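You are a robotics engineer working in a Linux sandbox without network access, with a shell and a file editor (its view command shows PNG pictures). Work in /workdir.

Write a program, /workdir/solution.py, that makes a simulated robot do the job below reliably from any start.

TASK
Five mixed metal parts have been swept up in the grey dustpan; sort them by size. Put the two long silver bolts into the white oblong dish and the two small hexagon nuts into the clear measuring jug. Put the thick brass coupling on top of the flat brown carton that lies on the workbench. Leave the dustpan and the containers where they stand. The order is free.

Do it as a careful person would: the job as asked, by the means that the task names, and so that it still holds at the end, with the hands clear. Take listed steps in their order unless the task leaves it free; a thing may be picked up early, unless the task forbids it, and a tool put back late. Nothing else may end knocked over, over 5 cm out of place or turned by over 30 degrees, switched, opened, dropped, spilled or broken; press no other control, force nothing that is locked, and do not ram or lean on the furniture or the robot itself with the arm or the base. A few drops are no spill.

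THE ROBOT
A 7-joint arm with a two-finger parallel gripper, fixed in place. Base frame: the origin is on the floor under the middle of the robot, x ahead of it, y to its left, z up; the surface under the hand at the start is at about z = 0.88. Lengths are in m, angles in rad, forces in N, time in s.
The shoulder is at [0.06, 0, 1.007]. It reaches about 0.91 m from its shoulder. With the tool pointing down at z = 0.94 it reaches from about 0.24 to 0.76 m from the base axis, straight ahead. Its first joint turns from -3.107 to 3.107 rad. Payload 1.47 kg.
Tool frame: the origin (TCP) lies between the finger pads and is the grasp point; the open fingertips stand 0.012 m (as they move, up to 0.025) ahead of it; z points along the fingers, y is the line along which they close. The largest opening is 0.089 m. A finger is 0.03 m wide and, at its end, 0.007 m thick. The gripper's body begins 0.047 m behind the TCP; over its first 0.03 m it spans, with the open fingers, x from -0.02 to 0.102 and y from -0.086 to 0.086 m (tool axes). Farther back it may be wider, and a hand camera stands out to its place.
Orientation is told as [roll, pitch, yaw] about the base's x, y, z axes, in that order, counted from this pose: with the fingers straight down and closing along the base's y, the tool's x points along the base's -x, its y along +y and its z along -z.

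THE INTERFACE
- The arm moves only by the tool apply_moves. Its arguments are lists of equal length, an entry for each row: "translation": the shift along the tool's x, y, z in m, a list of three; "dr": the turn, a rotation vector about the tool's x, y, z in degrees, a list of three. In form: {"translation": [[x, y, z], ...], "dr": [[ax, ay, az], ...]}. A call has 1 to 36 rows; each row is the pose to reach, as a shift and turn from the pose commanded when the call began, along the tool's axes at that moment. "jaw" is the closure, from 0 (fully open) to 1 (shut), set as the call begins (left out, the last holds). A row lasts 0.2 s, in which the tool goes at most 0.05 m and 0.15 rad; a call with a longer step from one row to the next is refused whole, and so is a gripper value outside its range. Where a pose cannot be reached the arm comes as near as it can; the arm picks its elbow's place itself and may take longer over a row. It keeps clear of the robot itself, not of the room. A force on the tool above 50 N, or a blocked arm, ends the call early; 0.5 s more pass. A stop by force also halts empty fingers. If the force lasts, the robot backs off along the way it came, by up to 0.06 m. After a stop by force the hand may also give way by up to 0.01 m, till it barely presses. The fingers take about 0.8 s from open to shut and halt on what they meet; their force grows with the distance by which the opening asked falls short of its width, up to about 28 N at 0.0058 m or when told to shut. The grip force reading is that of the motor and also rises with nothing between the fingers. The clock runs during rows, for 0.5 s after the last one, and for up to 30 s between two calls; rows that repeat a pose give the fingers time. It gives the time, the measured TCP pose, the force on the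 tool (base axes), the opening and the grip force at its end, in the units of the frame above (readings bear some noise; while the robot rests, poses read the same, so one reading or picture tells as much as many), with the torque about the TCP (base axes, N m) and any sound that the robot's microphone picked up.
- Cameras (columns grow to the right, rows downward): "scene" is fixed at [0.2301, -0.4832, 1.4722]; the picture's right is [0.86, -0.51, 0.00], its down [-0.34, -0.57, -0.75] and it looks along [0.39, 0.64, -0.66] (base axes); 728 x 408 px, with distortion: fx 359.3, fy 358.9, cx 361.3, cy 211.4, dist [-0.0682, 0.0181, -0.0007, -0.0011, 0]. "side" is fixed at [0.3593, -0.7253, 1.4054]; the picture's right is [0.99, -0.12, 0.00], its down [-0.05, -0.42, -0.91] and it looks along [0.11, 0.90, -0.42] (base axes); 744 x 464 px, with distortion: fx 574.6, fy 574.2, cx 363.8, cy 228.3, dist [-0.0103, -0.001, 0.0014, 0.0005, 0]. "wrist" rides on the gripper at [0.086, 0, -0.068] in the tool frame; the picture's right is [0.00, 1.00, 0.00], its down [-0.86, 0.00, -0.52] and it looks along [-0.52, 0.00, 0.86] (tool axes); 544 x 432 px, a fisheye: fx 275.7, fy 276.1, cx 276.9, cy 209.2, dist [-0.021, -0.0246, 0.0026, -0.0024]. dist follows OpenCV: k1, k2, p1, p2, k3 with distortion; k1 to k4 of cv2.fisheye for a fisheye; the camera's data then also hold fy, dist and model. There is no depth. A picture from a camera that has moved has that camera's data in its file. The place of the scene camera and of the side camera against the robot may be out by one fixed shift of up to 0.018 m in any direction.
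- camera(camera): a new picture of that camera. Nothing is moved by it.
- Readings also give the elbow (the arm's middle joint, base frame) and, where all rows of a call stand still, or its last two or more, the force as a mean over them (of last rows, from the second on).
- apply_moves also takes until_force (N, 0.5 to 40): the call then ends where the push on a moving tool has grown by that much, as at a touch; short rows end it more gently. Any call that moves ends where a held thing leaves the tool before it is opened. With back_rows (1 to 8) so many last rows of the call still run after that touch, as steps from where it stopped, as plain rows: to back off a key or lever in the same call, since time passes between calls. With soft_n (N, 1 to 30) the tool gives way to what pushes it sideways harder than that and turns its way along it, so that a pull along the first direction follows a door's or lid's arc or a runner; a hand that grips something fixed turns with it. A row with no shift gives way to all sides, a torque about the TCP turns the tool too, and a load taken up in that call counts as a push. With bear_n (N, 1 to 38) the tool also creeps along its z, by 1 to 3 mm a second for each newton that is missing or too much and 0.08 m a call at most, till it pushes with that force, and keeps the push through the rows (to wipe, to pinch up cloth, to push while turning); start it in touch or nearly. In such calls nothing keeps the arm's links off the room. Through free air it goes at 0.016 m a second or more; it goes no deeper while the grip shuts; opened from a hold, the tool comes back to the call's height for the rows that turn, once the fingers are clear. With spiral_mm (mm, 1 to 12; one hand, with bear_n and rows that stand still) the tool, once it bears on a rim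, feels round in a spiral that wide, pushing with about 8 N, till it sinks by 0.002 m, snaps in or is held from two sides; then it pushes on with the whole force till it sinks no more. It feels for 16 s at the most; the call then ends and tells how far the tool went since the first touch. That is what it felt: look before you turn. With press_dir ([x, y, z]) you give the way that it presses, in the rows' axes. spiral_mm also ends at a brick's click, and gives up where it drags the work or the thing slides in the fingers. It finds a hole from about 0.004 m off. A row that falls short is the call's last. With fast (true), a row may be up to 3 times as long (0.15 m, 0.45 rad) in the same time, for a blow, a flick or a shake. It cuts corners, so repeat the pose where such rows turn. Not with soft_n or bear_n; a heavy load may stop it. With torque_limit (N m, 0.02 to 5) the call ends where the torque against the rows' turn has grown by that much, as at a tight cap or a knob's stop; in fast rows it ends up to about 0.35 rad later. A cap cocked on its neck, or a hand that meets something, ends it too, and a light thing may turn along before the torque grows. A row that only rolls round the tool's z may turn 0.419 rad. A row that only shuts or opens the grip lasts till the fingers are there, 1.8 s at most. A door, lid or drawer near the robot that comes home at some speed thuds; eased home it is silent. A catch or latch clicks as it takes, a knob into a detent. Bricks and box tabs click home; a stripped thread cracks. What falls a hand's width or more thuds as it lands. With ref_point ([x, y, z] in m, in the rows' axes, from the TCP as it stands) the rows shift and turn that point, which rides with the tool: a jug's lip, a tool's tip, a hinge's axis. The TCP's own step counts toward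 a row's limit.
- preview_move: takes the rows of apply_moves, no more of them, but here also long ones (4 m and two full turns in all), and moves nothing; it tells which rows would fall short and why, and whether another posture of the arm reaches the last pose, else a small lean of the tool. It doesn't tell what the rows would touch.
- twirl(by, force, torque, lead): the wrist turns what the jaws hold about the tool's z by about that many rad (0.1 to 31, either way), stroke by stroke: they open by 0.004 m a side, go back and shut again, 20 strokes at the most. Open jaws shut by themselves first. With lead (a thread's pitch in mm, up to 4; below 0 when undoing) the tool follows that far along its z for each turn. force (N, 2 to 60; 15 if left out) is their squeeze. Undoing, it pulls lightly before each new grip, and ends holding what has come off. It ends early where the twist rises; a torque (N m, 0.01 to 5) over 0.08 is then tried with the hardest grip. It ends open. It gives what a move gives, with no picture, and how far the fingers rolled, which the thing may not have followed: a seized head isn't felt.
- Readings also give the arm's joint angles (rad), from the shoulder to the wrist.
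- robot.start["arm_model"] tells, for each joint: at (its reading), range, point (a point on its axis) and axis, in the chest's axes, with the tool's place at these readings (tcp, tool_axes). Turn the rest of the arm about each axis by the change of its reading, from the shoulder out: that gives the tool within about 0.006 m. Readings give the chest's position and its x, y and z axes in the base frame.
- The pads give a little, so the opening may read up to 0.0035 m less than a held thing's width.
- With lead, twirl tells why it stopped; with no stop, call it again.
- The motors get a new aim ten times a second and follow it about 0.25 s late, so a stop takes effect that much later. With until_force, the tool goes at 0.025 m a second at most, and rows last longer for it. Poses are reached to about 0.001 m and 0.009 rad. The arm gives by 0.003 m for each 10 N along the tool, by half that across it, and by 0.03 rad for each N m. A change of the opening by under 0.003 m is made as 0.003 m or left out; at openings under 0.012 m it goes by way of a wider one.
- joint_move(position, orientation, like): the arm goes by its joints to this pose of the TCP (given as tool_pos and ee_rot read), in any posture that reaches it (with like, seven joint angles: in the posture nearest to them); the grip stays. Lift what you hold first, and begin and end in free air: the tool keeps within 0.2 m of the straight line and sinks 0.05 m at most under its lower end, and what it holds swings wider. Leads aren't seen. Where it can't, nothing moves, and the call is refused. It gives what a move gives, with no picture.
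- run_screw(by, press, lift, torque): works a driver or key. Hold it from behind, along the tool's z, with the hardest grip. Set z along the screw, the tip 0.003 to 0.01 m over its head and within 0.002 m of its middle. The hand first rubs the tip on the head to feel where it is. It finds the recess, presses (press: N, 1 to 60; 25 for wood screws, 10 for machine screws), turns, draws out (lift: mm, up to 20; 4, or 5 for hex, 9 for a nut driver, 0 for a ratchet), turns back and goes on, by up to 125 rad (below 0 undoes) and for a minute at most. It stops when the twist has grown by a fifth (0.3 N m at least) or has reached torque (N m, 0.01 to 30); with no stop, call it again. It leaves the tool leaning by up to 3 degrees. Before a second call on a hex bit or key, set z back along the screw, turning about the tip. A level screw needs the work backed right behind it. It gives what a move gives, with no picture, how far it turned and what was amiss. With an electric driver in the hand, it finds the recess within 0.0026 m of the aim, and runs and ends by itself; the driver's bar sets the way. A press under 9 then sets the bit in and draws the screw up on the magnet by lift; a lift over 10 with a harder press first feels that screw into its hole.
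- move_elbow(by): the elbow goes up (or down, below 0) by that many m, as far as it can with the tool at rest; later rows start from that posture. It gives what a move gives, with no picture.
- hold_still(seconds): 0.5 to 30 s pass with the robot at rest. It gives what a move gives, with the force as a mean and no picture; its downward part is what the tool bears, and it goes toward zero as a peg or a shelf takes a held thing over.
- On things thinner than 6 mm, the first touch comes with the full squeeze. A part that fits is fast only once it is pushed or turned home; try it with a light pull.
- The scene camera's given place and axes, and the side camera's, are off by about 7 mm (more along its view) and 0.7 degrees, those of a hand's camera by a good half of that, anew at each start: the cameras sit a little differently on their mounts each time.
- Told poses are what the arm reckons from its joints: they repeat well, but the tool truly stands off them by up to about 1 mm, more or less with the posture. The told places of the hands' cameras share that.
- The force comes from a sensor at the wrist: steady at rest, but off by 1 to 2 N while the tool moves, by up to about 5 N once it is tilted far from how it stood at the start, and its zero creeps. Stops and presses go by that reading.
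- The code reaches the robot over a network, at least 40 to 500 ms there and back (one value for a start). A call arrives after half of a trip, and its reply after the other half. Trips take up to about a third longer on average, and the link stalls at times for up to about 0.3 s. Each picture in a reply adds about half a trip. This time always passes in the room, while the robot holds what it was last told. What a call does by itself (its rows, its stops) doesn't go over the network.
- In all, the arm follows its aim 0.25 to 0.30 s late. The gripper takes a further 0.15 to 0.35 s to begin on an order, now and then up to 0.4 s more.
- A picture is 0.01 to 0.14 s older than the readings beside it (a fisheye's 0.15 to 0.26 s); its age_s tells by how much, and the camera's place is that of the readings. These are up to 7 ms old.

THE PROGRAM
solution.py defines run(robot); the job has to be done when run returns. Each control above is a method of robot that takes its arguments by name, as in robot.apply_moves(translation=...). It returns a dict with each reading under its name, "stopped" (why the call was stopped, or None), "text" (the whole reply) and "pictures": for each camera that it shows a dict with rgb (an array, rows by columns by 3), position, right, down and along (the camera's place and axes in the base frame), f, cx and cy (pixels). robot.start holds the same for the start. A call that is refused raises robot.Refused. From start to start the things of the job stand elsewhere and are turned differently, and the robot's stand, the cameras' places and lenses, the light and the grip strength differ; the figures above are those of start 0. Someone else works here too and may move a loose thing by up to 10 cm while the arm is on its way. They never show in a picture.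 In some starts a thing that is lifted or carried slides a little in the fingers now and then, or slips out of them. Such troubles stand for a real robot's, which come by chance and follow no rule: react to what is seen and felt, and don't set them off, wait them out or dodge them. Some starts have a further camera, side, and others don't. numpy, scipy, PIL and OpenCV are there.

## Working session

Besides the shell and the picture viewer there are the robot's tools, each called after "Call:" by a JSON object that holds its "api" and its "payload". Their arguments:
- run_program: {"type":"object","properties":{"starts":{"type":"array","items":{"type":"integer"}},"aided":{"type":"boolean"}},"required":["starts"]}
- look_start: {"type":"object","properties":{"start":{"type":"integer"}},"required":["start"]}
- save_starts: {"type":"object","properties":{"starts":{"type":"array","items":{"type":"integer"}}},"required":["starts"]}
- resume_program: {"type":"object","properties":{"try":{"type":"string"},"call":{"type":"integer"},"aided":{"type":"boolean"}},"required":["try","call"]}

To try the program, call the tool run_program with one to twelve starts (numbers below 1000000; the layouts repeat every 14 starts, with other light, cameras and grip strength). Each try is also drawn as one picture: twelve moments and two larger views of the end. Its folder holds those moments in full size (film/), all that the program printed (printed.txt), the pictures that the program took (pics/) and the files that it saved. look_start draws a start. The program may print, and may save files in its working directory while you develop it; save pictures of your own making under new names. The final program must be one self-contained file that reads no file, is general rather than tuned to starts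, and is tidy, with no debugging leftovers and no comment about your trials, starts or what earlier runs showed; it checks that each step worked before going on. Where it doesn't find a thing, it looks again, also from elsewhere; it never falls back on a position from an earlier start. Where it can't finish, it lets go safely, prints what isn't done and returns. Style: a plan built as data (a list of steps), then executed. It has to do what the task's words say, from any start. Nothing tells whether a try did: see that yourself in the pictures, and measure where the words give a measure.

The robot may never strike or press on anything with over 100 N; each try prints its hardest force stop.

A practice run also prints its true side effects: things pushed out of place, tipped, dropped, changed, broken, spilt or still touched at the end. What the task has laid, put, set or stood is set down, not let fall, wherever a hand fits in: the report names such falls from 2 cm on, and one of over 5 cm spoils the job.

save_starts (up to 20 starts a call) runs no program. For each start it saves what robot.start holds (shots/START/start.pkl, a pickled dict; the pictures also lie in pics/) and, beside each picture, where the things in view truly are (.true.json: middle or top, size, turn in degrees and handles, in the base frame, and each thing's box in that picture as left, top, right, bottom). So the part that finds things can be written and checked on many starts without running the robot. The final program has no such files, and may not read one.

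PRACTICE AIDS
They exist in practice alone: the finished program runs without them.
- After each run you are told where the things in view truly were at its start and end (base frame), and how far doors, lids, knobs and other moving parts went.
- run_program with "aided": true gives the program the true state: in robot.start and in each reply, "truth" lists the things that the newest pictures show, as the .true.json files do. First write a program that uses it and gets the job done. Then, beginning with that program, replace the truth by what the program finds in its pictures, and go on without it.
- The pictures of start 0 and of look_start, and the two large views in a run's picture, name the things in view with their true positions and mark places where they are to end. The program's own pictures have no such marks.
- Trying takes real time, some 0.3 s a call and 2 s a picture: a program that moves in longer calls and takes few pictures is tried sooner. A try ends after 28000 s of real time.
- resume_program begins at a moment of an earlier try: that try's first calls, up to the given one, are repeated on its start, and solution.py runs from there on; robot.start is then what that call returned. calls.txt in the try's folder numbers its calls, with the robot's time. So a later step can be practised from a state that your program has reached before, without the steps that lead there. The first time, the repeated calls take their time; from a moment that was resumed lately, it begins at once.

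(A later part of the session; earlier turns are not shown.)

```bash
cd /workdir/dev && python -c "import sol" && wc -l sol.py && sed -n 1,380p sol.py
```

```text
1083 sol.py
"""Sort the metal parts in the dustpan: bolts into the dish, nuts into the jug, coupling onto the carton.

Everything is found with the wrist camera, by matching outlines on level planes. Lengths are
in m and angles in rad; heights within a shape count from what it stands on.
"""
from collections import Counter, namedtuple
from itertools import product

import cv2
import numpy as np
from scipy.optimize import least_squares
from scipy.spatial.transform import Rotation

Step = namedtuple('Step', 'part goal')

PLAN = [
    Step('coupling', 'carton'),
    Step('bolt', 'dish'),
    Step('bolt', 'dish'),
    Step('nut', 'jug'),
    Step('nut', 'jug'),
]
ROUNDS = 2                  # a step that fails is taken up again after the others
ATTEMPTS = 8                # per step and round

PI = np.pi
BENCH = 0.88
SHOULDER = np.array([0.06, 0.0, 1.007])
DOWN = np.diag([-1.0, 1.0, -1.0])
OPEN = 0.0888               # widest opening of the fingers
LOOK_HEIGHT = 1.11          # the fingertips clear every container here
CARRY_HEIGHT = 0.975
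SURVEY_BEARINGS = np.radians([-35, 15, 65])
SPARE_BEARINGS = np.radians([90, 40, -10, -60])


class Mishap(Exception):
    """Something went otherwise than planned, so that the attempt has to begin anew."""


class Slip(Mishap):
    """The part has left the fingers."""


class Missing(Exception):
    """A thing is not to be found from anywhere."""


# ---------------------------------------------------------------- geometry

def unit(angle):
    return np.stack([np.cos(angle), np.sin(angle)], -1)


def distance(a, b):
    return np.linalg.norm(np.subtract(a, b), axis=-1)


def turn_matrix(yaw):
    cos, sin = unit(yaw)
    return np.array([[cos, -sin, 0], [sin, cos, 0], [0, 0, 1]])


def placed(points, where, base=BENCH):
    """The points of a shape that stands at where.xy, turned by where.yaw."""
    return points @ turn_matrix(where.yaw).T + [*where.xy, base]


def outside(xy, where, half):
    """How far xy lies outside the rectangle with these half sizes."""
    local = (xy - where.xy) @ turn_matrix(where.yaw)[:2, :2]
    return np.linalg.norm(np.maximum(abs(local) - half, 0), axis=-1)


def lattice(low, high, counts):
    """Points that fill a box evenly."""
    return np.array(list(product(*map(np.linspace, low, high, counts))))


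# An outline is an array of (point, outward normal) pairs.

def edge(start, end, spacing):
    points = np.linspace(start, end, max(2, round(distance(start, end) / spacing) + 1))
    x, y, _ = points[-1] - points[0]
    return np.stack([points, np.tile([y, -x, 0] / np.hypot(x, y), (len(points), 1))], 1)


def circle(radius, z, count):
    out = np.c_[unit(np.arange(count) * 2 * PI / count), np.zeros(count)]
    return np.stack([out * radius + [0, 0, z], out], 1)


def mirrored(*outlines, signs=(1, -1, 1)):
    outline = np.concatenate(outlines)
    return np.concatenate([outline, outline * signs])


def rectangle(a, b, z, corner, spacing):
    return mirrored(edge([corner - a, -b, z], [a - corner, -b, z], spacing),
                    edge([a, corner - b, z], [a, b - corner, z], spacing), signs=(-1, -1, 1))


# ---------------------------------------------------------------- what the things look like

# Each probe of a cue is three points: the first stands out in that layer against the other two.
Cue = namedtuple('Cue', 'layer contrast probes')


def cue(layer, contrast, outline, high, low, other=None):
    offsets = high, low, low if other is None else other
    return Cue(layer, contrast, np.stack([outline[:, 0] + outline[:, 1] * d for d in offsets], 1))


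def pan_rim(spacing):
    return mirrored(edge([-0.106, 0.11, 0.055], [-0.106, 0.01, 0.055], spacing),
                    edge([-0.1, 0.117, 0.055], [-0.055, 0.117, 0.055], spacing),
                    edge([-0.045, 0.117, 0.052], [0.09, 0.1205, 0.008], spacing))


def jug_rim(count):
    rim = circle(0.0587, 0.145, count)
    spout = np.maximum(1 - np.arccos(-rim[:, 1, :1]) / 0.75, 0) ** 1.5
    rim[:, 0] += 0.013 * spout * rim[:, 1]
    return rim


def walls(rim, taper):
    """Points on the walls under a rim; taper is the foot's size as a share of the rim's."""
    return np.concatenate([rim[:, 0] * [taper + (1 - taper) * up, taper + (1 - taper) * up, up] for up in (0.1, 0.55, 1)])


# period: turn after which it looks the same; edges: its upper edges; body: all that the hand must
# avoid; floor: height of what lies in or on it; half, rounding: its footprint; room: where parts go.
Container = namedtuple('Container', 'cues period edges body floor half rounding room')

PAN_COMB = edge([-0.092, -0.11, 0.053], [-0.092, 0.11, 0.053], 0.008)[:, 0]
PAN_HANDLE = mirrored(edge([-0.234, 0.007, 0.06], [-0.11, 0.007, 0.058], 0.008))[:, 0]
PAN_OUTSIDE = np.r_[walls(pan_rim(0.008), 1) * [1.04, 1.03, 1], PAN_HANDLE * [1, 1.8, 1], PAN_HANDLE * [1, 1.5, 0.68]]
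PAN_PROFILE = [-0.107, -0.106, 0.058, 0.06, 0.116], [0, 0.0035, 0.0035, 0.008, 0]     # from back to front; the lip is a ramp
JUG_HANDLE = mirrored(edge([0.06, 0.011, 0.135], [0.1, 0.011, 0.125], 0.008),
                      edge([0.101, 0.011, 0.12], [0.095, 0.011, 0.04], 0.01))[:, 0]
DISH_RIM = rectangle(0.152, 0.058, 0.085, 0.004, 0.008)
CARTON_RIM = rectangle(0.173, 0.132, 0.05, 0, 0.01)

CONTAINERS = {
    'pan': Container(
        [cue('light', 0.15, pan_rim(0.03), 0, -0.006, 0.006),
         cue('light', 0.4, edge([0.062, -0.11, 0.004], [0.062, 0.11, 0.004], 0.025), -0.005, 0.005),
         cue('light', 0.3, edge([-0.2, 0, 0.055], [-0.12, 0, 0.055], 0.02), 0, -0.018, 0.018)],
        2 * PI, np.r_[pan_rim(0.008)[:, 0], PAN_COMB, PAN_HANDLE], np.r_[walls(pan_rim(0.008), 1), PAN_OUTSIDE],
        0.0035, (0.106, 0.12), 0.0, (0.03, 0.06)),
    'dish': Container(
        [cue('light', 0.08, rectangle(0.152, 0.058, 0.085, 0.015, 0.022), 0, -0.006, 0.006),
         cue('light', 0.4, rectangle(0.152, 0.058, 0.085, 0.02, 0.03), -0.008, 0.03)],
        PI, DISH_RIM[:, 0], walls(DISH_RIM, 0.93), 0.004, (0.135, 0.04), 0.015, (0.09, 0.012)),
    'jug': Container(
        [cue('light', 0.15, np.r_[jug_rim(36), edge([0.068, 0, 0.135], [0.086, 0, 0.132], 0.003) * [[1], [4]]], 0, -0.005, 0.005),
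         cue('light', 0.12, circle(0.048, 0.006, 18), -0.006, 0.006)],
        2 * PI, np.r_[jug_rim(48)[:, 0], JUG_HANDLE], np.r_[walls(jug_rim(48), 0.84), JUG_HANDLE],
        0.005, (0, 0), 0.05, (0, 0)),
    'carton': Container(
        [cue('warm', 0.2, rectangle(0.166, 0.125, 0.05, 0.02, 0.03), -0.006, 0.006)],
        PI, CARTON_RIM[:, 0], walls(CARTON_RIM, 1), 0.05, (0.17, 0.13), 0.0, (0.06, 0.035)),
}

# A way in which a kind of thing can lie. sure: least score of a match; half, height: its size;
# level: height at which the pads must reach it; grips: (turn of the hand, width gripped, cost);
# holders: the containers in which it looks like this, None standing for the bare bench;
# rank: of two matches that overlap, the lower holds; tilt: how far it must lean to come to lie flat;
# views: how many views have to agree on it.
Posture = namedtuple('Posture', 'kind cues period sure half height level grips holders rank tilt views', defaults=[0.0, 2])


def any_grip(width):
    return [(turn, width, 0.0) for turn in np.arange(0, PI, PI / 12)]


SHANK = edge([-0.024, 0, 0.009], [0.024, 0, 0.009], 0.006)
BOLT_ENDS = mirrored(edge([0.028, -0.002, 0.009], [0.028, 0.002, 0.009], 0.004), signs=(-1, -1, 1))
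COUPLING_SIDES = mirrored(mirrored(edge([0.013, -0.0145, 0.014], [0.021, -0.0145, 0.014], 0.004)), signs=(-1, 1, 1))
COUPLING_ENDS = mirrored(edge([0.026, -0.007, 0.014], [0.026, 0.007, 0.014], 0.007), signs=(-1, -1, 1))
MOUTH = circle(0.0105, 0.053, 16)
RING = circle(0.0064, 0.008, 12)
FACET = circle(0.002, 0.016, 12)
BOLT_TIP = circle(0.002, 0.057, 12)

COUPLING = Posture(
    'coupling', [cue('warm', 0.4, COUPLING_SIDES, -0.004, 0.004), cue('warm', 0.4, COUPLING_ENDS, -0.005, 0.008)],
    PI, 0.62, (0.027, 0.016), 0.027, 0.012, [(0, 0.031, 0), (PI / 2, 0.054, 0.8)], (None, 'pan', 'dish'), 1)
COUPLING_ON_BROWN = COUPLING._replace(
    cues=[c._replace(layer='yellow', contrast=0.25) for c in COUPLING.cues], sure=0.5, holders=('carton',))
COUPLING_ON_END = Posture(
    'coupling', [cue('yellow', 0.2, MOUTH, 0.001, 0.009), cue('light', 0.4, MOUTH, -0.001, -0.007),
                 cue('yellow', 0.2, circle(0.0105, 0.006, 16), -0.001, 0.009)],
    0, 0.62, (0.014, 0.014), 0.054, 0.04, any_grip(0.032), (None, 'pan', 'carton', 'dish'), 0, 0.8)
FLAT_NUT = Posture(
    'nut', [cue('light', 0.5, RING, 0, -0.0064), cue('light', 0.3, RING, 0, 0.004), cue('rough', 0.8, RING, -0.002, 0.01)],
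    0, 0.72, (0.008, 0.008), 0.008, 0.006, any_grip(0.018), (None, *CONTAINERS), 3)
BOLT = Posture(
    'bolt', [cue('light', 0.3, SHANK, 0, -0.006, 0.006), cue('rough', 0.8, SHANK, 0, -0.015, 0.015),
             cue('rough', 0.8, BOLT_ENDS, -0.003, 0.008), cue('light', 0.2, BOLT_ENDS, -0.005, 0.003)],
    PI, 0.66, (0.029, 0.007), 0.016, 0.007,
    [(0, 0.012, 0), (0.25, 0.018, 0.5), (-0.25, 0.018, 0.5), (PI / 2, 0.062, 1.0)], (None, 'pan', 'carton'), 4)
BOLT_ON_WHITE = BOLT._replace(
    cues=[cue('rough', 0.6, SHANK, 0, -0.015, 0.015), cue('rough', 0.6, BOLT_ENDS, -0.003, 0.008)], sure=0.85, holders=('dish',))
BOLT_ON_END = Posture(
    'bolt', [cue('light', 0.3, BOLT_TIP, 0, 0.006), cue('rough', 0.8, BOLT_TIP, 0.002, 0.014),
             cue('rough', 0.8, circle(0.007, 0.006, 12), 0, 0.009)],
    0, 0.8, (0.008, 0.008), 0.058, 0.04, any_grip(0.012), (None, 'pan', 'carton'), 2, 0.8, 3)
HOSE_CLIP = Posture(
    'hose clip', [cue('rough', 0.8, circle(0.02, 0.008, 20), 0, -0.013, 0.012)],
    0, 0.8, (0.023, 0.023), 0.012, 0, [], (None,), 5)
NUT_ON_EDGE = FLAT_NUT._replace(
    cues=[cue('light', 0.3, FACET, 0, 0.006), cue('rough', 0.8, FACET, 0.002, 0.016)],
    sure=0.8, height=0.017, level=0.008, holders=(None, 'pan', 'carton', 'jug'), rank=6)
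POSTURES = [COUPLING_ON_END, COUPLING, COUPLING_ON_BROWN, FLAT_NUT, BOLT, BOLT_ON_WHITE, BOLT_ON_END, HOSE_CLIP, NUT_ON_EDGE]
HEAVIEST = 2.0              # N; no part weighs as much
HELD_GAPS = {'coupling': (0.022, 0.06), 'bolt': (0.006, 0.062), 'nut': (0.005, 0.021)}


# ---------------------------------------------------------------- the hand and its poses

def tip_lead(gap):
    """How far the fingertips stand ahead of the TCP."""
    return np.interp(gap, [0.02, 0.05, 0.07, OPEN], [0.025, 0.0226, 0.0185, 0.012])


def finger_boxes(gap):
    """Low and high corners, in tool axes, of the fingers and their links, tips first."""
    h, tip = gap / 2, tip_lead(gap)
    side = np.array([[[-0.015, h, tip - 0.011], [0.015, h + 0.007, tip]],
                     [[-0.015, h, tip - 0.045], [0.015, h + 0.014, tip - 0.011]],
                     [[-0.017, 0.6 * h, tip - 0.05], [0.017, h + 0.023, tip - 0.042]],
                     [[-0.017, 0.6 * h, -0.039], [0.017, h + 0.032, tip - 0.05]],
                     [[-0.020, 0.4 * h, -0.075], [0.020, 0.8 * h + 0.05, -0.037]]])
    return np.stack([side, np.sort(side * [1, -1, 1], axis=1)], 1).reshape(-1, 2, 3)


PALM = np.array([[[-0.028, -0.052, -0.12], [0.028, 0.052, -0.045]]])
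CAMERA_AND_WRIST = np.array([[[0.066, -0.017, -0.12], [0.105, 0.017, -0.048]],
                             [[0.028, -0.017, -0.12], [0.066, 0.017, -0.075]],
                             [[-0.06, -0.052, -0.25], [0.045, 0.052, -0.08]]])


def hand_boxes(gap):
    return np.concatenate([CAMERA_AND_WRIST, PALM, finger_boxes(gap)])


def corners(boxes):
    return np.concatenate([lattice(low, high, (2, 2, 2)) for low, high in boxes])


# A pose is [radius, bearing, z, spin, outward lean, sideways lean] of the TCP about the shoulder.
# Spin is the yaw less the bearing. The last joint cannot pass spin 0, so blending two poses
# entry by entry gives a path that the arm can follow.
RADIUS, BEARING, Z, SPIN = range(4)


def bearing(xy):
    return np.arctan2(xy[1] - SHOULDER[1], xy[0] - SHOULDER[0])


def attitude(yaw, lean):
    """Tool axes; lean is the level vector toward which the fingers swing from straight down."""
    return Rotation.from_rotvec([lean[1], -lean[0], 0]).as_matrix() @ turn_matrix(yaw) @ DOWN


def pose_of(point, axes):
    toward = bearing(point)
    local = turn_matrix(-toward) @ axes
    lean = local[:2, 2] / np.sinc(np.arccos(min(1.0, -local[2, 2])) / PI)
    twist = DOWN @ attitude(0, lean).T @ local @ DOWN
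    spin = np.arctan2(twist[1, 0], twist[0, 0]) % (2 * PI)
    return np.array([distance(point[:2], SHOULDER[:2]), toward, point[2], spin, *lean])


def frame(pose):
    point = np.r_[SHOULDER[:2] + pose[RADIUS] * unit(pose[BEARING]), pose[Z]]
    return point, turn_matrix(pose[BEARING]) @ attitude(pose[SPIN], pose[4:])


def shifted(pose, tool=(0, 0, 0), up=0.0):
    point, axes = frame(pose)
    return pose_of(point + axes @ tool + [0, 0, up], axes)


def reachable(pose):
    point, axes = frame(pose)
    wrist = point - 0.247 * axes[:, 2] - SHOULDER
    along = wrist @ axes[:, 2]
    across = np.linalg.norm(wrist - along * axes[:, 2]) - 0.076
    return np.hypot(across, along) < 0.625 and np.hypot(*wrist[:2]) > 0.18 and 0.6 < pose[SPIN] < 2 * PI - 0.6


def clearance(pose, boxes, cloud):
    """Least distance from the boxes, which ride on the tool, to the points; below 0 where they overlap."""
    point, axes = frame(pose)
    local = (cloud[distance(cloud[:, :2], point[:2]) < 0.22] - point) @ axes
    gaps = np.maximum(boxes[:, :1] - local, local - boxes[:, 1:])
    return (np.linalg.norm(np.maximum(gaps, 0), axis=-1) + np.minimum(gaps.max(-1), 0)).min(initial=1.0)


def blend(start, end, step):
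    """Poses after start up to end, at most a step and a row's turn apart."""
    change = abs(end - start)
    length = np.linalg.norm(change[:3] * [1, max(start[RADIUS], end[RADIUS]), 1])
    turn = abs((end - start)[[BEARING, SPIN]].sum()) + np.hypot(*change[4:]) + 0.7 * change[BEARING]
    return list(np.linspace(start, end, int(max(length / step, turn / 0.13)) + 2)[1:])


class Arm:
    """The moves, and the latest readings."""

    def __init__(self, robot):
        self.robot = robot
        self.state = robot.start
        self.load = None            # points of the held part in tool axes

    @property
    def frame(self):
        return np.array(self.state['tool_pos']), Rotation.from_euler('xyz', self.state['ee_rot']).as_matrix() @ DOWN

    @property
    def pose(self):
        return pose_of(*self.frame)

    @property
    def gap(self):
        return self.state['finger_gap']

    def boxes(self, gap):
        load = [] if self.load is None else [[[self.load.min(0), self.load.max(0)]]]
        return np.concatenate([hand_boxes(gap), *load])

    def swing_to(self, pose):
        """Go to a pose by the joints, into a plain elbow-up posture."""
        point, axes = frame(pose)
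        try:
            self.state = self.robot.joint_move(
                position=point.tolist(), orientation=Rotation.from_matrix(axes @ DOWN).as_euler('xyz').tolist(),
                like=[pose[BEARING], -0.4, 0, 1.7, 0, 1.4, PI - pose[SPIN]])
        except self.robot.Refused:
            self.move([pose])

    def move(self, waypoints, step=0.04, touch=None):
        """Pass through the poses. With touch (N), stop on meeting something and return True."""
        starts = [self.pose, *waypoints]
        rows = [row for start, end in zip(starts, waypoints) for row in blend(start, end, step)]
        guard = {} if touch is None else {'until_force': touch}
        for first in range(0, len(rows), 36):
            point, axes = self.frame
            goals = [frame(row) for row in rows[first:first + 36]]
            try:
                self.state = self.robot.apply_moves(
                    translation=[((p - point) @ axes).tolist() for p, _ in goals],
                    dr=[Rotation.from_matrix(axes.T @ a).as_rotvec(degrees=True).tolist() for _, a in goals], **guard)
            except self.robot.Refused as refusal:
                raise Mishap(f'a move was refused: {refusal}') from None
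            stopped = self.state['stopped'] or ''
            if self.load is not None and ('left the tool' in stopped or self.gap < 0.004):
                self.load = None
                raise Slip('the part slipped from the fingers')
            if touch and 'force' in stopped:
                return True
            if distance(self.frame[0], goals[-1][0]) > 0.01:
                raise Mishap(f'the arm fell short of its aim. {stopped}')
        return False

    def raise_elbow(self):
        """The elbow wanders to one side as the hand turns; bring it back up, away from the bench."""
        if abs((self.state['elbow'][:2] - SHOULDER[:2]) @ unit(self.pose[BEARING] + PI / 2)) > 0.1:
            self.state = self.robot.move_elbow(by=0.2)

    def weigh(self):
        self.state = self.robot.hold_still(seconds=0.5)
        return -self.state['contact_force'][2]

    def set_gap(self, gap):
        if gap == 0 or abs(gap - self.gap) > 0.002:
            self.state = self.robot.apply_moves(translation=[[0, 0, 0]], dr=[[0, 0, 0]], jaw=max(0.0, 1 - gap / OPEN))
```

```bash
cd /workdir/dev && sed -n 380,740p sol.py
```

```text
            self.state = self.robot.apply_moves(translation=[[0, 0, 0]], dr=[[0, 0, 0]], jaw=max(0.0, 1 - gap / OPEN))


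# ---------------------------------------------------------------- pictures

class View:
    """A picture of the wrist camera with the hand blanked out.

    mount is the shift and turn of the camera against its told place, shared by all views.
    """

    def __init__(self, picture, point, axes, boxes, mount):
        self.picture, self.mount = picture, mount
        rgb = cv2.GaussianBlur(np.float32(picture['rgb']), (0, 0), 0.6)
        rows, cols = np.indices(rgb.shape[:2])
        blank = np.uint8(np.hypot(cols - picture['cx'], rows - picture['cy']) > 1.03 * picture['f'])
        for low, high in boxes[len(CAMERA_AND_WRIST):]:
            outline = self.pixels(point + lattice(low, high + [0, 0, 0.003], (5, 5, 5)) @ axes.T)
            cv2.fillConvexPoly(blank, cv2.convexHull(np.int32(outline)), 1)
        rgb[cv2.dilate(blank, np.ones((9, 9))) > 0] = np.nan
        light = np.log(rgb.min(2) + 8)
        red, green, blue = np.moveaxis(np.log(rgb + 15), -1, 0)
        self.layers = {'light': light,
                       'rough': np.log(cv2.GaussianBlur(np.hypot(*np.gradient(light)), (5, 5), 1.2) + 0.02),
                       'warm': red - blue, 'yellow': 2 * green - red - blue}

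    @property
    def origin(self):
        return self.camera(self.mount)[0]

    def camera(self, mount):
        told = np.array([self.picture[key] for key in ('right', 'down', 'along')]).T
        return self.picture['position'] + told @ mount[:3], told @ Rotation.from_rotvec(mount[3:]).as_matrix()

    def pixels(self, points, mount=None):
        origin, axes = self.camera(self.mount if mount is None else mount)
        x, y, z = np.moveaxis((points - origin) @ axes, -1, 0)
        off, lens = np.hypot(x, y) + 1e-9, self.picture
        angle = np.minimum(np.arctan2(off, z), 1.3)
        scale = angle * np.polyval([*lens['dist'][3::-1], 1], angle ** 2) / off
        return np.stack([lens['f'] * x * scale + lens['cx'], lens['fy'] * y * scale + lens['cy']], -1)

    def level(self, layer, centre, z, cells, res):
        """The layer as it would lie on a level plane: a square grid of 2 * cells + 1 points a side."""
        steps = np.arange(-cells, cells + 1) * res
        x, y = np.meshgrid(centre[0] + steps, centre[1] + steps)
        where = np.float32(self.pixels(np.dstack([x, y, np.full_like(x, z)])))
        return cv2.remap(self.layers[layer], where, None, cv2.INTER_LINEAR, borderValue=np.nan)


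Find = namedtuple('Find', 'xy yaw score')
UNSEEN = 0.25               # what a probe counts for where the picture is blank


def turns(period, step):
    return np.arange(0, period or step, step)


def scan(view, cues, centre, span, res, yaws, base=BENCH, stride=1):
    """The places within span of centre that fit the cues, best first, with scores from 0 to 1."""
    margin = int(max(np.linalg.norm(c.probes[..., :2], axis=-1).max() for c in cues) / res) + 2
    half = int(span / res / stride) * stride
    levels = {}

    def sample(layer, point, widen):
        key = layer, round(point[2], 3), widen
        if key not in levels:
            level = view.level(layer, centre, base + point[2], half + margin, res)
            levels[key] = np.maximum(level, cv2.dilate(level, np.ones((3, 3)))) if widen else level
        i, j = (round(value / res) + margin for value in point[:2])
        return levels[key][j:j + 2 * half + 1:stride, i:i + 2 * half + 1:stride]

    def fit(c, yaw):
        total = 0
        for high, low, other in (c.probes @ turn_matrix(yaw).T).tolist():
            lead = sample(c.layer, high, stride > 1) - np.maximum(sample(c.layer, low, False), sample(c.layer, other, False))
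            total += cv2.patchNaNs(np.tanh(np.maximum(lead, 0) / c.contrast), UNSEEN)
        return total / len(c.probes)

    scores = np.array([np.prod([fit(c, yaw) for c in cues], axis=0) for yaw in yaws]) ** (1 / len(cues))
    best = scores.max(0)
    window = np.ones([2 * int(0.007 / res / stride) + 1] * 2)
    peaks = np.argwhere((best == cv2.dilate(best, window)) & (best > UNSEEN + 0.05))
    finds = [Find(centre + (np.array([i, j]) * stride - half) * res, yaws[scores[:, j, i].argmax()], best[j, i]) for j, i in peaks]
    return sorted(finds, key=lambda find: -find.score)


def refine(view, shape, guess):
    """The best fit of a container close to a guess."""
    finds = scan(view, shape.cues, guess.xy, 0.015, 0.0015, guess.yaw + np.arange(-5, 6) * 0.012)
    return finds[0] if finds else guess._replace(score=0.0)


def match(view, shape, centre, span):
    """The best fit of a container within span of centre."""
    guesses = scan(view, shape.cues, centre, span, 0.003, turns(shape.period, 0.06), stride=2)
    return max((refine(view, shape, guess) for guess in guesses[:2]), key=lambda find: find.score, default=Find(centre, 0.0, 0.0))


# holder: the container that the part lies in or on; None on the bench
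Part = namedtuple('Part', 'posture xy yaw score holder')


def floor_of(holder):
    return BENCH + (CONTAINERS[holder].floor if holder else 0.0)


def body_of(part):
    a, b, height = *part.posture.half, part.posture.height
    counts = round(a / 0.004) + 1, round(b / 0.004) + 1, round(height / 0.012) + 1
    return placed(lattice([-a, -b, 0.002], [a, b, height], counts), part, floor_of(part.holder))


def mark_of(part):
    """The point of a part that its cues are centred on."""
    return np.r_[part.xy, floor_of(part.holder) + part.posture.cues[0].probes[0, 0, 2]]


def lies_flat(part):
    return not part.posture.tilt and part.posture is not NUT_ON_EDGE


def fulfils(part, step):
    return (part.posture.kind, part.holder) == step and not part.posture.tilt


def distinct(parts):
    """Without the matches that lie on a more telling or a better one."""
    kept = []
    for part in sorted(parts, key=lambda part: (part.posture.rank, -part.score)):
        spine = part.xy + np.outer([-0.6, 0, 0.6], unit(part.yaw)) * np.ptp(part.posture.half)
        margins = [0.01 if part.posture is NUT_ON_EDGE and other.posture is not HOSE_CLIP else 0.001 for other in kept]
        if all(outside(spine, other, other.posture.half).min() > margin for other, margin in zip(kept, margins)):
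            kept.append(part)
    return kept


def hidden(part, origin, cloud):
    """Whether the line of sight grazes the cloud, whose edges can pass for a part unless that is of brass."""
    sight = origin - mark_of(part)
    gap = np.linalg.norm(np.cross(cloud - mark_of(part), sight), axis=1).min() / np.linalg.norm(sight)
    return gap < 0.007 and part.posture is not COUPLING


def twin(part, others, tolerance):
    """The sighting among the others that shows the same part, or None."""
    alike = [other for other in others if other.posture is part.posture and distance(other.xy, part.xy) < tolerance
             and abs(np.sin(other.yaw - part.yaw)) < 0.3]
    return min(alike, key=lambda other: distance(other.xy, part.xy), default=None)


class Scene:
    """What is known of the bench, and how pictures add to it."""

    def __init__(self):
        self.mount = np.zeros(6)
        self.where = {}             # container name -> Find
        self.parts = []
        self.first_views = []       # taken before anything was moved

    def obstacles(self, but=None):
        bodies = [placed(CONTAINERS[name].body, where) for name, where in self.where.items()]
        return np.concatenate([np.empty((0, 3)), *bodies, *(body_of(part) for part in self.parts if part is not but)])

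    def replace(self, old, *new):
        self.parts = [part for part in self.parts if part is not old] + list(new)

    def ground(self, points, holder):
        """The height of the highest spot of the holder's floor under the points."""
        if holder not in (None, 'pan'):
            return floor_of(holder)
        pan = self.where['pan']
        x, y = ((points[:, :2] - pan.xy) @ turn_matrix(pan.yaw)[:2, :2]).T
        return BENCH + (np.interp(x, *PAN_PROFILE) * (abs(y) < CONTAINERS['pan'].half[1])).max()

    def near(self, xy, margin):
        """The containers that reach to within the margin of xy."""
        return [name for name, where in self.where.items()
                if outside(xy, where, CONTAINERS[name].half) <= CONTAINERS[name].rounding + margin]

    def locate(self, name, views, sure):
        """Find a container anywhere in the views."""
        return self.adopt(name, [match(view, CONTAINERS[name], view.origin[:2], 0.5) for view in views], sure)

    def track(self, name, views, sure):
        """Find a container again about where it was."""
        return self.adopt(name, [match(view, CONTAINERS[name], self.where[name].xy, 0.13) for view in views], sure)

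    def adopt(self, name, finds, sure):
        best = max(finds, key=lambda find: find.score)
        if best.score >= sure:
            self.where[name] = best
        return best.score >= sure

    def sightings(self, view, centre, span):
        """What one view shows within span of centre; a thing may match more than one posture."""
        screens = np.concatenate([placed(CONTAINERS[name].edges, where) for name, where in self.where.items()])
        holders = {None, *self.near(centre, span)}
        bases = [BENCH + 0.003] + [floor_of('carton')] * ('carton' in holders)
        parts = []
        for posture, base in product([p for p in POSTURES if holders & set(p.holders)], bases):
            matches = []
            for find in scan(view, posture.cues, centre, span + posture.half[0], 0.001, turns(posture.period, 0.08), base):
                if find.score < posture.sure:
                    break
                part = Part(posture, *find, next(iter(self.near(find.xy, 0)), None))
                rise, sight = floor_of(part.holder) - base, view.origin - mark_of(part)
                if part.holder in posture.holders and abs(rise) < 0.01 and not hidden(part, view.origin, screens):
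                    matches.append(part._replace(xy=part.xy + sight[:2] * rise / sight[2]))
            parts += distinct(matches)
        return parts

    def calibrate(self, views):
        """Correct the camera's mount so that views from several sides agree on the parts in the pan."""
        seen = [distinct(part for part in self.sightings(view, self.where['pan'].xy, 0.14)
                         if part.holder == 'pan' and lies_flat(part)) for view in views]
        marks, shots = [], []
        for part in seen[len(seen) // 2]:
            twins = [(view, other) for view, others in zip(views, seen) if (other := twin(part, others, 0.024))]
            if len(twins) > 1:
                blur = 0.8 if part.posture is FLAT_NUT else 2.0
                shots += [(len(marks), view, view.pixels(mark_of(other)), blur) for view, other in twins]
                marks.append(mark_of(part))

        def misfit(x):
            points = np.array(marks) + np.c_[x[6:].reshape(-1, 2), np.zeros(len(marks))]
            errors = [(view.pixels(points[i], x[:6]) - pixel) / blur for i, view, pixel, blur in shots]
            return np.concatenate([x[:3] / 0.004, x[3:6] / 0.007, *errors])

        if len(marks) > 1:
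            self.mount[:] = least_squares(misfit, np.zeros(6 + 2 * len(marks)), loss='soft_l1', x_scale=0.01).x[:6]

    def is_fixture(self, part):
        """Whether a supposed stray is something else, which the nearest of the first views already showed there."""
        mark, posture = mark_of(part), part.posture
        views = [view for view in self.first_views if np.isfinite(view.level('light', mark, mark[2], 4, 0.006)).all()]
        if not views or part.holder not in (None, 'carton') or posture is HOSE_CLIP:
            return False
        view = min(views, key=lambda v: distance(v.origin, mark))
        finds = scan(view, posture.cues, part.xy, 0.008, 0.001, [part.yaw], floor_of(part.holder))
        return bool(finds) and finds[0].score > 0.8 * part.score

    def take_stock(self, views, centre, span):
        """Renew the parts around centre: those that several views show in the same place."""
        for name in self.near(centre, 0.1):
            self.track(name, views, 0.6)
        seen = [self.sightings(view, centre, span) for view in views]
        agreed = []
        for part in sum(seen, []):
            twins = [other for others in seen if (other := twin(part, others, 0.009))]
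            if len(twins) >= part.posture.views and not self.is_fixture(part):
                agreed.append(part._replace(xy=np.mean([other.xy for other in twins], 0)))
        agreed = [part for part in distinct(agreed) if distance(part.xy, centre) < span]
        kept = [part for part in self.parts if distance(part.xy, centre) > span - 0.02 and not twin(part, agreed, 0.02)]
        self.parts = distinct(kept + agreed)


# ---------------------------------------------------------------- choosing poses

Grasp = namedtuple('Grasp', 'pose gap width')
RELEASE = 0.014             # how much the fingers open to let go
NUDGE = 0.035               # how far a part is dragged out of a tight spot


def look_pose(xy, spin):
    """The hand points at xy from above, leaning no more than its reach asks."""
    radius = max(0.25, distance(xy, SHOULDER[:2]))
    for lean in np.arange(0.15 if radius > 0.5 else 0, 0.85, 0.05):
        pose = np.array([radius - (LOOK_HEIGHT - BENCH) * np.tan(lean), bearing(xy), LOOK_HEIGHT, spin, lean, 0])
        if reachable(pose):
            break
    return pose


def drawn_back(pose, height):
    """The pose moved back along the fingers until the TCP is at that height."""
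    return shifted(pose, (0, 0, (height - pose[Z]) / frame(pose)[1][2, 2]))


def standing_on(floor, point, axes, outline):
    """The pose on the tool's axis through point at which the outline just touches the floor."""
    lowest = point[2] + (outline @ axes[2]).min()
    return pose_of(point + axes[:, 2] * (floor - lowest) / axes[2, 2], axes)


def plan_grasp(part, scene, failed):
    """The plainest grasp that keeps the hand off all else and differs from the poses that failed, or None."""
    posture, cloud = part.posture, scene.obstacles(but=part)
    floor = scene.ground(part.xy[None], part.holder)
    tried = [pose[SPIN] for spot, pose in failed if pose is not None and distance(spot, part.xy) < 0.015]
    options = []
    for (turn, width, cost), flip, shift, slacks, pitch in product(
            posture.grips, (0, PI), (0, -0.005, 0.005, -0.01, 0.01), product((0.01, 0.004), repeat=2), (0, -0.25, 0.25, -0.5, 0.5)):
        yaw = part.yaw + turn + flip
        extent = max(0.0, abs(unit(turn)) @ posture.half - 0.011)
        pad_rise = abs(np.sin(pitch)) * max(0.003, 0.015 - np.sign(pitch) * shift - extent)
        if 0.0015 + pad_rise <= posture.level:
            cost += 40 * abs(shift) + 100 * (0.02 - sum(slacks)) + 2.5 * abs(pitch) + 0.1 * np.cos(yaw - bearing(part.xy)) + 0.1
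            options.append((cost, yaw, width, shift, slacks, pitch))
    best, least = None, np.inf
    for cost, yaw, width, shift, slacks, pitch in sorted(options):
        if cost >= least:
            break
        gap, axes = width + sum(slacks), attitude(yaw, pitch * unit(yaw))
        point = np.r_[part.xy, floor + posture.level] - axes @ [shift, (slacks[0] - slacks[1]) / 2, 0]
        tips = lattice([-0.015, -gap / 2 - 0.007, 0], [0.015, gap / 2 + 0.007, 0], (5, 5, 1))
        rise = max(scene.ground(point + tips @ axes.T, part.holder) - floor, posture.level - 0.02)
        pose = standing_on(floor + rise + 0.0015, point, axes, corners(finger_boxes(width)[:1]))
        if not (reachable(pose) and reachable(shifted(pose, (0, 0, -0.1)))):
            continue
        cost += 300 * max(0, rise + 0.006 - posture.level)
        jaws = [[[-0.015, -gap / 2 - 0.007, -0.045], [0.015, gap / 2 + 0.007, tip_lead(width)]]]
        room = clearance(pose, np.concatenate([hand_boxes(gap), jaws]), cloud)
        cost += 400 * max(0, 0.006 - room)
        cost += sum(1.5 for spin in tried if abs(np.sin(spin - pose[SPIN])) < 0.2)
        if room > -0.004 and cost < least:
            best, least = Grasp(pose, gap, width), cost
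    return best


def plan_nudge(part, scene):
    """Poses between which the shut fingertips, set on top of the part, drag it toward the open."""
    cloud, body = scene.obstacles(but=part), body_of(part)
    close = cloud[distance(cloud[:, :2], part.xy) < 0.15, :2]

    def room_gained(way):
        return sum(distance(close, (body[:, :2] + share * NUDGE * way)[:, None]).min(initial=0.1) for share in (0.25, 0.5, 1))

    way = max(unit(turns(2 * PI, PI / 8)), key=room_gained)
    top = np.r_[part.xy - 0.002 * way, body[:, 2].max()]
    best, least = None, np.inf
    for turn, lean in product(turns(2 * PI, PI / 8), np.arange(-4, 5) * 0.15):
        axes = attitude(part.yaw + turn, lean * unit(part.yaw + turn + PI / 2))
        tips = lattice([-0.015, -0.007, tip_lead(0)], [0.015, 0.007, tip_lead(0)], (2, 2, 1)) @ axes.T
        start = pose_of(top - tips[tips[:, 2] < tips[:, 2].min() + 0.002].mean(0), axes)
        end = pose_of(frame(start)[0] + [*NUDGE * way, 0], axes)
        room = min(clearance(pose, hand_boxes(0), cloud) for pose in (start, end))
        cost = 3 * abs(lean) + 150 * np.ptp(part.posture.half) * abs(np.sin(turn)) + 200 * max(0, 0.006 - room)
        if room > 0 and cost < least and all(map(reachable, (start, end, shifted(start, (0, 0, -0.1))))):
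            best, least = (start, end), cost
    return best


def plan_lift(arm, cloud):
    """Poses that raise the held part a little, having slid it out from under what overhangs it."""
    (point, axes), boxes = arm.frame, arm.boxes(arm.gap)
    overhead = cloud[cloud[:, 2] > point[2] + 0.005]
    for reach, way in product(np.arange(0, 0.06, 0.01), unit(turns(2 * PI, PI / 4))):
        pose = pose_of(point + [*reach * way, 0.001], axes)
        room = min(clearance(shifted(pose, (0, 0, -back)), boxes, overhead) for back in np.arange(0, 0.07, 0.01))
        if room > (0.003 if reach else -0.005):
            return [pose, shifted(pose, (0, 0, -0.02))]
    return [shifted(arm.pose, (0, 0, -0.02))]


def hover_height(name):
    return max(1.04, BENCH + CONTAINERS[name].edges[:, 2].max() + 0.07)


def plan_release(name, where, arm, cloud, tilt):
    """Where the held part is let go, and how far it then hangs over the container's floor."""
```

```bash
cd /workdir/dev && sed -n 740,1083p sol.py
```

```text
    """Where the held part is let go, and how far it then hangs over the container's floor."""
    room, boxes = np.array(CONTAINERS[name].room), arm.boxes(arm.gap + RELEASE)
    outline = np.concatenate([arm.load, corners(finger_boxes(arm.gap)[:2])])
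    best, least = None, np.inf
    for spot, turn in product(np.unique(lattice([*-room, 0], [*room, 0], (9, 3, 1)), axis=0), np.arange(4) * PI / 2):
        point = placed(spot, where, floor_of(name))
        for lean in tilt + np.arange(0, 0.75, 0.06):
            axes = attitude(bearing(point) + PI if tilt else where.yaw + turn, lean * unit(bearing(point)))
            pose = standing_on(floor_of(name), point + [0, 0, 0.008] - axes @ arm.load.mean(0), axes, outline)
            cost = 3 * lean + 0.15 * abs(pose[SPIN] - arm.pose[SPIN]) + 2 * np.linalg.norm(spot)
            if cost > least:
                break
            hang = 0.0
            while (free := clearance(shifted(pose, up=hang), boxes, cloud)) < 0.005:
                hang += 0.004
            pose = shifted(pose, up=hang)
            cost += 60 * hang + 100 * max(0, 0.016 - free)
            if cost < least and reachable(pose) and reachable(drawn_back(pose, hover_height(name))):
                best, least = (pose, hang), cost
    if best is None:
        raise Mishap(f'the {name} is out of reach')
    return best


# ---------------------------------------------------------------- the job

class Job:

    def __init__(self, robot):
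        self.robot = robot
        self.arm = Arm(robot)
        self.scene = Scene()
        self.done = Counter()       # Step -> how often it has been completed
        self.trouble_spots = []     # where attempts went wrong or a stray was seen from, latest first
        self.searched = []          # places inspected since the hand last touched anything
        self.failed = []            # place of the part and grasp pose, if any, of each go that took nothing
        self.laid = []              # where the hand has set parts down

    def remaining(self):
        return list((Counter(PLAN) - self.done).elements())

    def travel(self, goal, touch=None):
        """Back out of wherever the hand is and go to the goal, over all that is known to stand between."""
        boxes, cloud = self.arm.boxes(self.arm.gap), self.scene.obstacles()
        loaded = self.arm.load is not None
        step = 0.02 if loaded else 0.035

        def cramped(pose):
            return pose[Z] < CARRY_HEIGHT or clearance(pose, boxes, cloud) < 0.022

        start = self.arm.pose
        while cramped(start):
            start = shifted(start, (0, 0, -0.01))
        path = np.array([start, *blend(start, goal, step)])
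        if loaded:
            path[:-1, Z] = start[Z]
        for pose in path:
            while cramped(pose):
                pose[Z] += 0.01
        heights = np.minimum(np.maximum.accumulate(path[:, Z]), np.maximum.accumulate(path[::-1, Z])[::-1])
        index = np.arange(len(path))
        path[:, Z] = (heights - 0.7 * step * abs(index[:, None] - index)).max(1)
        if self.arm.move([start, *path, goal], 1.4 * step, touch):
            raise Mishap('the hand met something on its way')

    def snap(self):
        picture = self.robot.camera(camera='wrist')['pictures']['wrist']
        return View(picture, *self.arm.frame, self.arm.boxes(self.arm.gap), self.scene.mount)

    def look(self, xy, spin):
        self.travel(look_pose(xy, spin))
        self.arm.raise_elbow()
        return self.snap()

    def look_around(self, xy):
        spins = [PI / 2, PI, 3 * PI / 2]
        return [self.look(xy, spin) for spin in (spins if self.arm.pose[SPIN] < PI else spins[::-1])]

    def overview(self, toward):
        self.arm.swing_to(np.array([0.42, toward, 1.3, PI, 0.52, 0]))
        return self.snap()

    def survey(self):
        """Find the containers and the parts, and calibrate the camera on the way."""
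        scene = self.scene
        bearings = SURVEY_BEARINGS if self.arm.pose[BEARING] < SURVEY_BEARINGS.mean() else SURVEY_BEARINGS[::-1]
        scene.first_views = [self.overview(toward) for toward in bearings]
        if not self.locate('pan'):
            raise Mishap('the dustpan is not to be seen')
        views = self.look_around(scene.where['pan'].xy)
        scene.track('pan', views, 0.5)
        scene.calibrate(views)
        for name in dict.fromkeys(step.goal for step in PLAN):
            self.locate(name)
        scene.first_views += views
        scene.take_stock(views, scene.where['pan'].xy, 0.17)
        self.searched = [scene.where['pan'].xy]

    def locate(self, name):
        """Find a container in the first views, or else in views from further places."""
        views = list(self.scene.first_views)
        if self.scene.locate(name, views, 0.58):
            return True
        for toward in SPARE_BEARINGS:
            views.append(self.overview(toward))
            if self.scene.locate(name, views[-1:], 0.58):
                return True
        return self.scene.locate(name, views, 0.52)

    def inspect(self, xy):
        self.scene.take_stock(self.look_around(xy), xy, 0.17)
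        self.searched.append(xy)

    def strays(self, step):
        return [part for part in self.scene.parts if part.posture.kind == step.part and not fulfils(part, step) and part.holder != 'jug']

    def arrived(self, step, parts=None):
        """The parts that fulfil the step, first those that lie where the hand set one down."""
        there = [part for part in (self.scene.parts if parts is None else parts) if fulfils(part, step)]
        return sorted(there, key=lambda part: min((distance(part.xy, spot) for spot in self.laid), default=0))

    def failures(self, part):
        return sum(distance(spot, part.xy) < 0.015 for spot, _ in self.failed)

    def search_places(self):
        """Where a missing part may lie, the likeliest first."""
        centres = self.trouble_spots[:3] + [self.scene.where['pan'].xy]
        yield from centres
        for radius, count in (0.17, 6), (0.32, 10):
            for centre, angle in product(centres, np.arange(count) * 2 * PI / count):
                xy = centre + radius * unit(angle + bearing(centre))
                yield SHOULDER[:2] + np.clip(distance(xy, SHOULDER[:2]), 0.28, 0.52) * unit(np.clip(bearing(xy), -1.2, 1.9))
            yield from (where.xy for where in self.scene.where.values())

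    def find(self, step):
        """A part for the step; None if one has fallen into its place and cannot be set down anew."""
        places = (xy for xy in self.search_places() if all(distance(xy, other) > 0.08 for other in self.searched))
        while True:
            parts = [part for part in self.strays(step) if self.failures(part) < (2 if part.posture is NUT_ON_EDGE else 8)]
            if parts:
                return min(parts, key=lambda part: (self.failures(part), part.posture is NUT_ON_EDGE, -part.score))
            if fallen := self.arrived(step)[self.done[step]:]:
                if step.goal != 'jug' and self.failures(fallen[-1]) < 3:
                    return fallen[-1]
                print(f'a {step.part} fell into its place and is left there')
                return None
            xy = next(places, None)
            if xy is None:
                raise Missing(f'no {step.part} that can be taken is to be found')
            self.inspect(xy)
            if self.strays(step):
                self.trouble_spots.insert(0, xy)

    def hover(self, part, pose):
        """Go over the part and return it as it is seen from there."""
        self.travel(shifted(pose, (0, 0, -0.1)), 10 if part.holder is None and pose[RADIUS] > 0.55 else None)
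        again = twin(part, self.scene.sightings(self.snap(), part.xy, 0.03), 0.012)
        if again is None and not self.searched:
            raise Mishap(f'the {part.posture.kind} is no longer where it was')
        self.scene.replace(part, again or part)
        return again or part

    def nudge(self, part):
        """Drag a part out of a spot in which it cannot be gripped."""
        arm, stroke = self.arm, plan_nudge(part, self.scene)
        if stroke:
            arm.set_gap(0)
            stroke = plan_nudge(self.hover(part, stroke[0]), self.scene)
        self.failed.append((part.xy, None))
        if not stroke:
            raise Mishap(f'the hand finds no room around the {part.posture.kind}')
        start, end = stroke
        self.travel(shifted(start, (0, 0, -0.1)))
        self.searched = []
        if not arm.move([shifted(start, (0, 0, -0.015))], 0.005, touch=4) and arm.move([shifted(start, up=-0.008)], 0.0015, touch=3):
            arm.move([arm.pose + end - start - [0, 0, 0.0013, 0, 0, 0]], 0.004, touch=8)
        self.inspect(part.xy)

    def pick(self, part, grasp):
        arm, kind = self.arm, part.posture.kind
        arm.set_gap(grasp.gap)
        part = self.hover(part, grasp.pose)
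        grasp = plan_grasp(part, self.scene, self.failed) or grasp
        arm.set_gap(grasp.gap)
        self.travel(shifted(grasp.pose, (0, 0, -0.1)))
        self.searched = []
        self.failed.append((part.xy, grasp.pose))
        tare = arm.weigh()
        if arm.move([shifted(grasp.pose, (0, 0, -0.025))], 0.005, touch=5) or arm.move([grasp.pose], 0.003, touch=3):
            if arm.pose[Z] > grasp.pose[Z] + 0.003:
                raise Mishap(f'the fingers met something beside the {kind}')
            arm.move([shifted(arm.pose, up=0.0005 + tip_lead(grasp.width) - tip_lead(grasp.gap))])
        arm.set_gap(0)
        low, (point, axes) = arm.pose, arm.frame
        if HELD_GAPS[kind][0] < arm.gap < min(HELD_GAPS[kind][1], grasp.width + 0.01):
            arm.load = (body_of(part) - point) @ axes
            arm.load[:, 1] -= arm.load[:, 1].mean()
            lift = plan_lift(arm, self.scene.obstacles(but=part))
            if not arm.move(lift, 0.005, touch=8) and arm.weigh() - tare < HEAVIEST:
                self.failed.pop()
                self.scene.replace(part)
                return
            arm.move([lift[0], low], 0.005, touch=8)
            arm.load = None
        arm.set_gap(grasp.gap)
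        raise Mishap(f'the fingers did not close on the {kind} alone')

    def lower(self, pose, hang):
        """Go down by feel; True once the part rests, or the hand is as deep as it fits."""
        arm = self.arm
        if arm.move([shifted(pose, up=0.03)], 0.005, touch=4):
            return False
        if hang > 0.03:
            return not arm.move([pose], 0.003, touch=2.5)
        for _ in range(2):
            if not arm.move([shifted(pose, up=-hang - 0.012)], 0.0015, touch=2.5):
                return False
            arm.move([shifted(arm.pose, up=0.002)])
            if arm.pose[Z] < pose[Z] + 0.01:
                break
        return True

    def set_down(self, name, tilt=0.0):
        arm, scene = self.arm, self.scene

        def approach():
            release = plan_release(name, scene.where[name], arm, scene.obstacles(), tilt)
            self.travel(drawn_back(release[0], hover_height(name)))
            return release

        for _ in range(4):
            approach()
            before = scene.where[name].xy
            if not scene.track(name, [self.snap()], 0.48):
                scene.track(name, self.look_around(before), 0.52)
            elif distance(before, scene.where[name].xy) < 0.02 and self.lower(*approach()):
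                self.laid.append(arm.frame[0][:2])
                arm.load = None
                arm.set_gap(arm.gap + RELEASE)
                return
        raise Mishap(f'the hand does not get down to the {name}')

    def confirm(self, step):
        """Whether the part lies where it belongs, or at least nowhere around it."""
        scene, spin, xy = self.scene, self.arm.pose[SPIN], self.arm.frame[0][:2]
        before = max(self.done[step], len(self.arrived(step)))
        view = self.look(xy + 0.05 * unit(spin + bearing(xy)), spin)
        seen = self.arrived(step, distinct(scene.sightings(view, xy, 0.15)))
        if len(seen) > before:
            scene.parts = [part for part in scene.parts if not fulfils(part, step)] + seen[:before + 1]
            return True
        self.inspect(xy)
        to_come = PLAN.count(step) - self.done[step] - 1
        return len(self.arrived(step)) > self.done[step] or len(self.strays(step)) <= to_come

    def attempt(self, step):
        """One go at a step; whether it is done thereby."""
        part = self.find(step)
        if part is None:
            return True
        grasp = plan_grasp(part, self.scene, self.failed)
        if grasp is None or self.failures(part) % 3 == 2:
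            self.nudge(part)
            return False
        self.pick(part, grasp)
        if part.posture.tilt and step.goal != 'carton':
            self.set_down('carton', part.posture.tilt)
            self.review()
            return False
        self.set_down(step.goal, part.posture.tilt)
        return self.confirm(step)

    def put_back(self):
        if self.arm.load is not None:
            self.set_down('pan')

    def let_go(self):
        """Lay anything still held on what is below."""
        arm = self.arm
        if arm.load is not None:
            arm.move([np.r_[arm.pose[:Z], BENCH + 0.02, arm.pose[SPIN:]]], 0.003, touch=3)
            arm.load = None
            arm.set_gap(arm.gap + RELEASE)

    def review(self):
        """See how things lie around the hand."""
        xy = self.arm.frame[0][:2]
        self.trouble_spots.insert(0, xy)
        self.searched = []
        self.inspect(xy)

    def stand_clear(self):
        self.travel(np.array([0.4, self.arm.pose[BEARING], 1.2, PI, 0.2, 0]))

    def execute(self, step):
        if step.goal not in self.scene.where:
            print(f'the {step.goal} is not to be seen')
            return
        for _ in range(ATTEMPTS):
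            try:
                if self.attempt(step):
                    self.done[step] += 1
                    return
            except Missing as lack:
                print(lack)
                return
            except Mishap as mishap:
                print(f'{step.part}: {mishap}')
                each(self.put_back, self.let_go, self.review)

    def check_pan(self):
        """A part that still lies in the pan reopens its step."""
        self.searched = []
        self.inspect(self.scene.where['pan'].xy)
        for step in set(PLAN):
            left = sum(part.holder == 'pan' and part.posture is not NUT_ON_EDGE for part in self.strays(step))
            self.done[step] = max(0, min(self.done[step], PLAN.count(step) - left))

    def work(self):
        self.survey()
        for _ in range(ROUNDS):
            for step in self.remaining():
                self.execute(step)
            self.check_pan()
            if not self.remaining():
                return


def each(*actions):
    """Run the actions in turn, even if one goes wrong."""
    for action in actions:
        try:
            action()
        except Mishap as mishap:
            print(mishap)


def run(robot):
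    job = Job(robot)
    each(job.work, job.let_go, job.stand_clear)
    for step in job.remaining():
        print(f'NOT DONE: {step.part} to the {step.goal}')
    if not job.remaining():
        print('all five parts are sorted')
```

```bash
cd /workdir && cp dev/sol.py solution.py && grep -n "truth\|open(" solution.py; wc -l solution.py
```

```text
1083 solution.py
```

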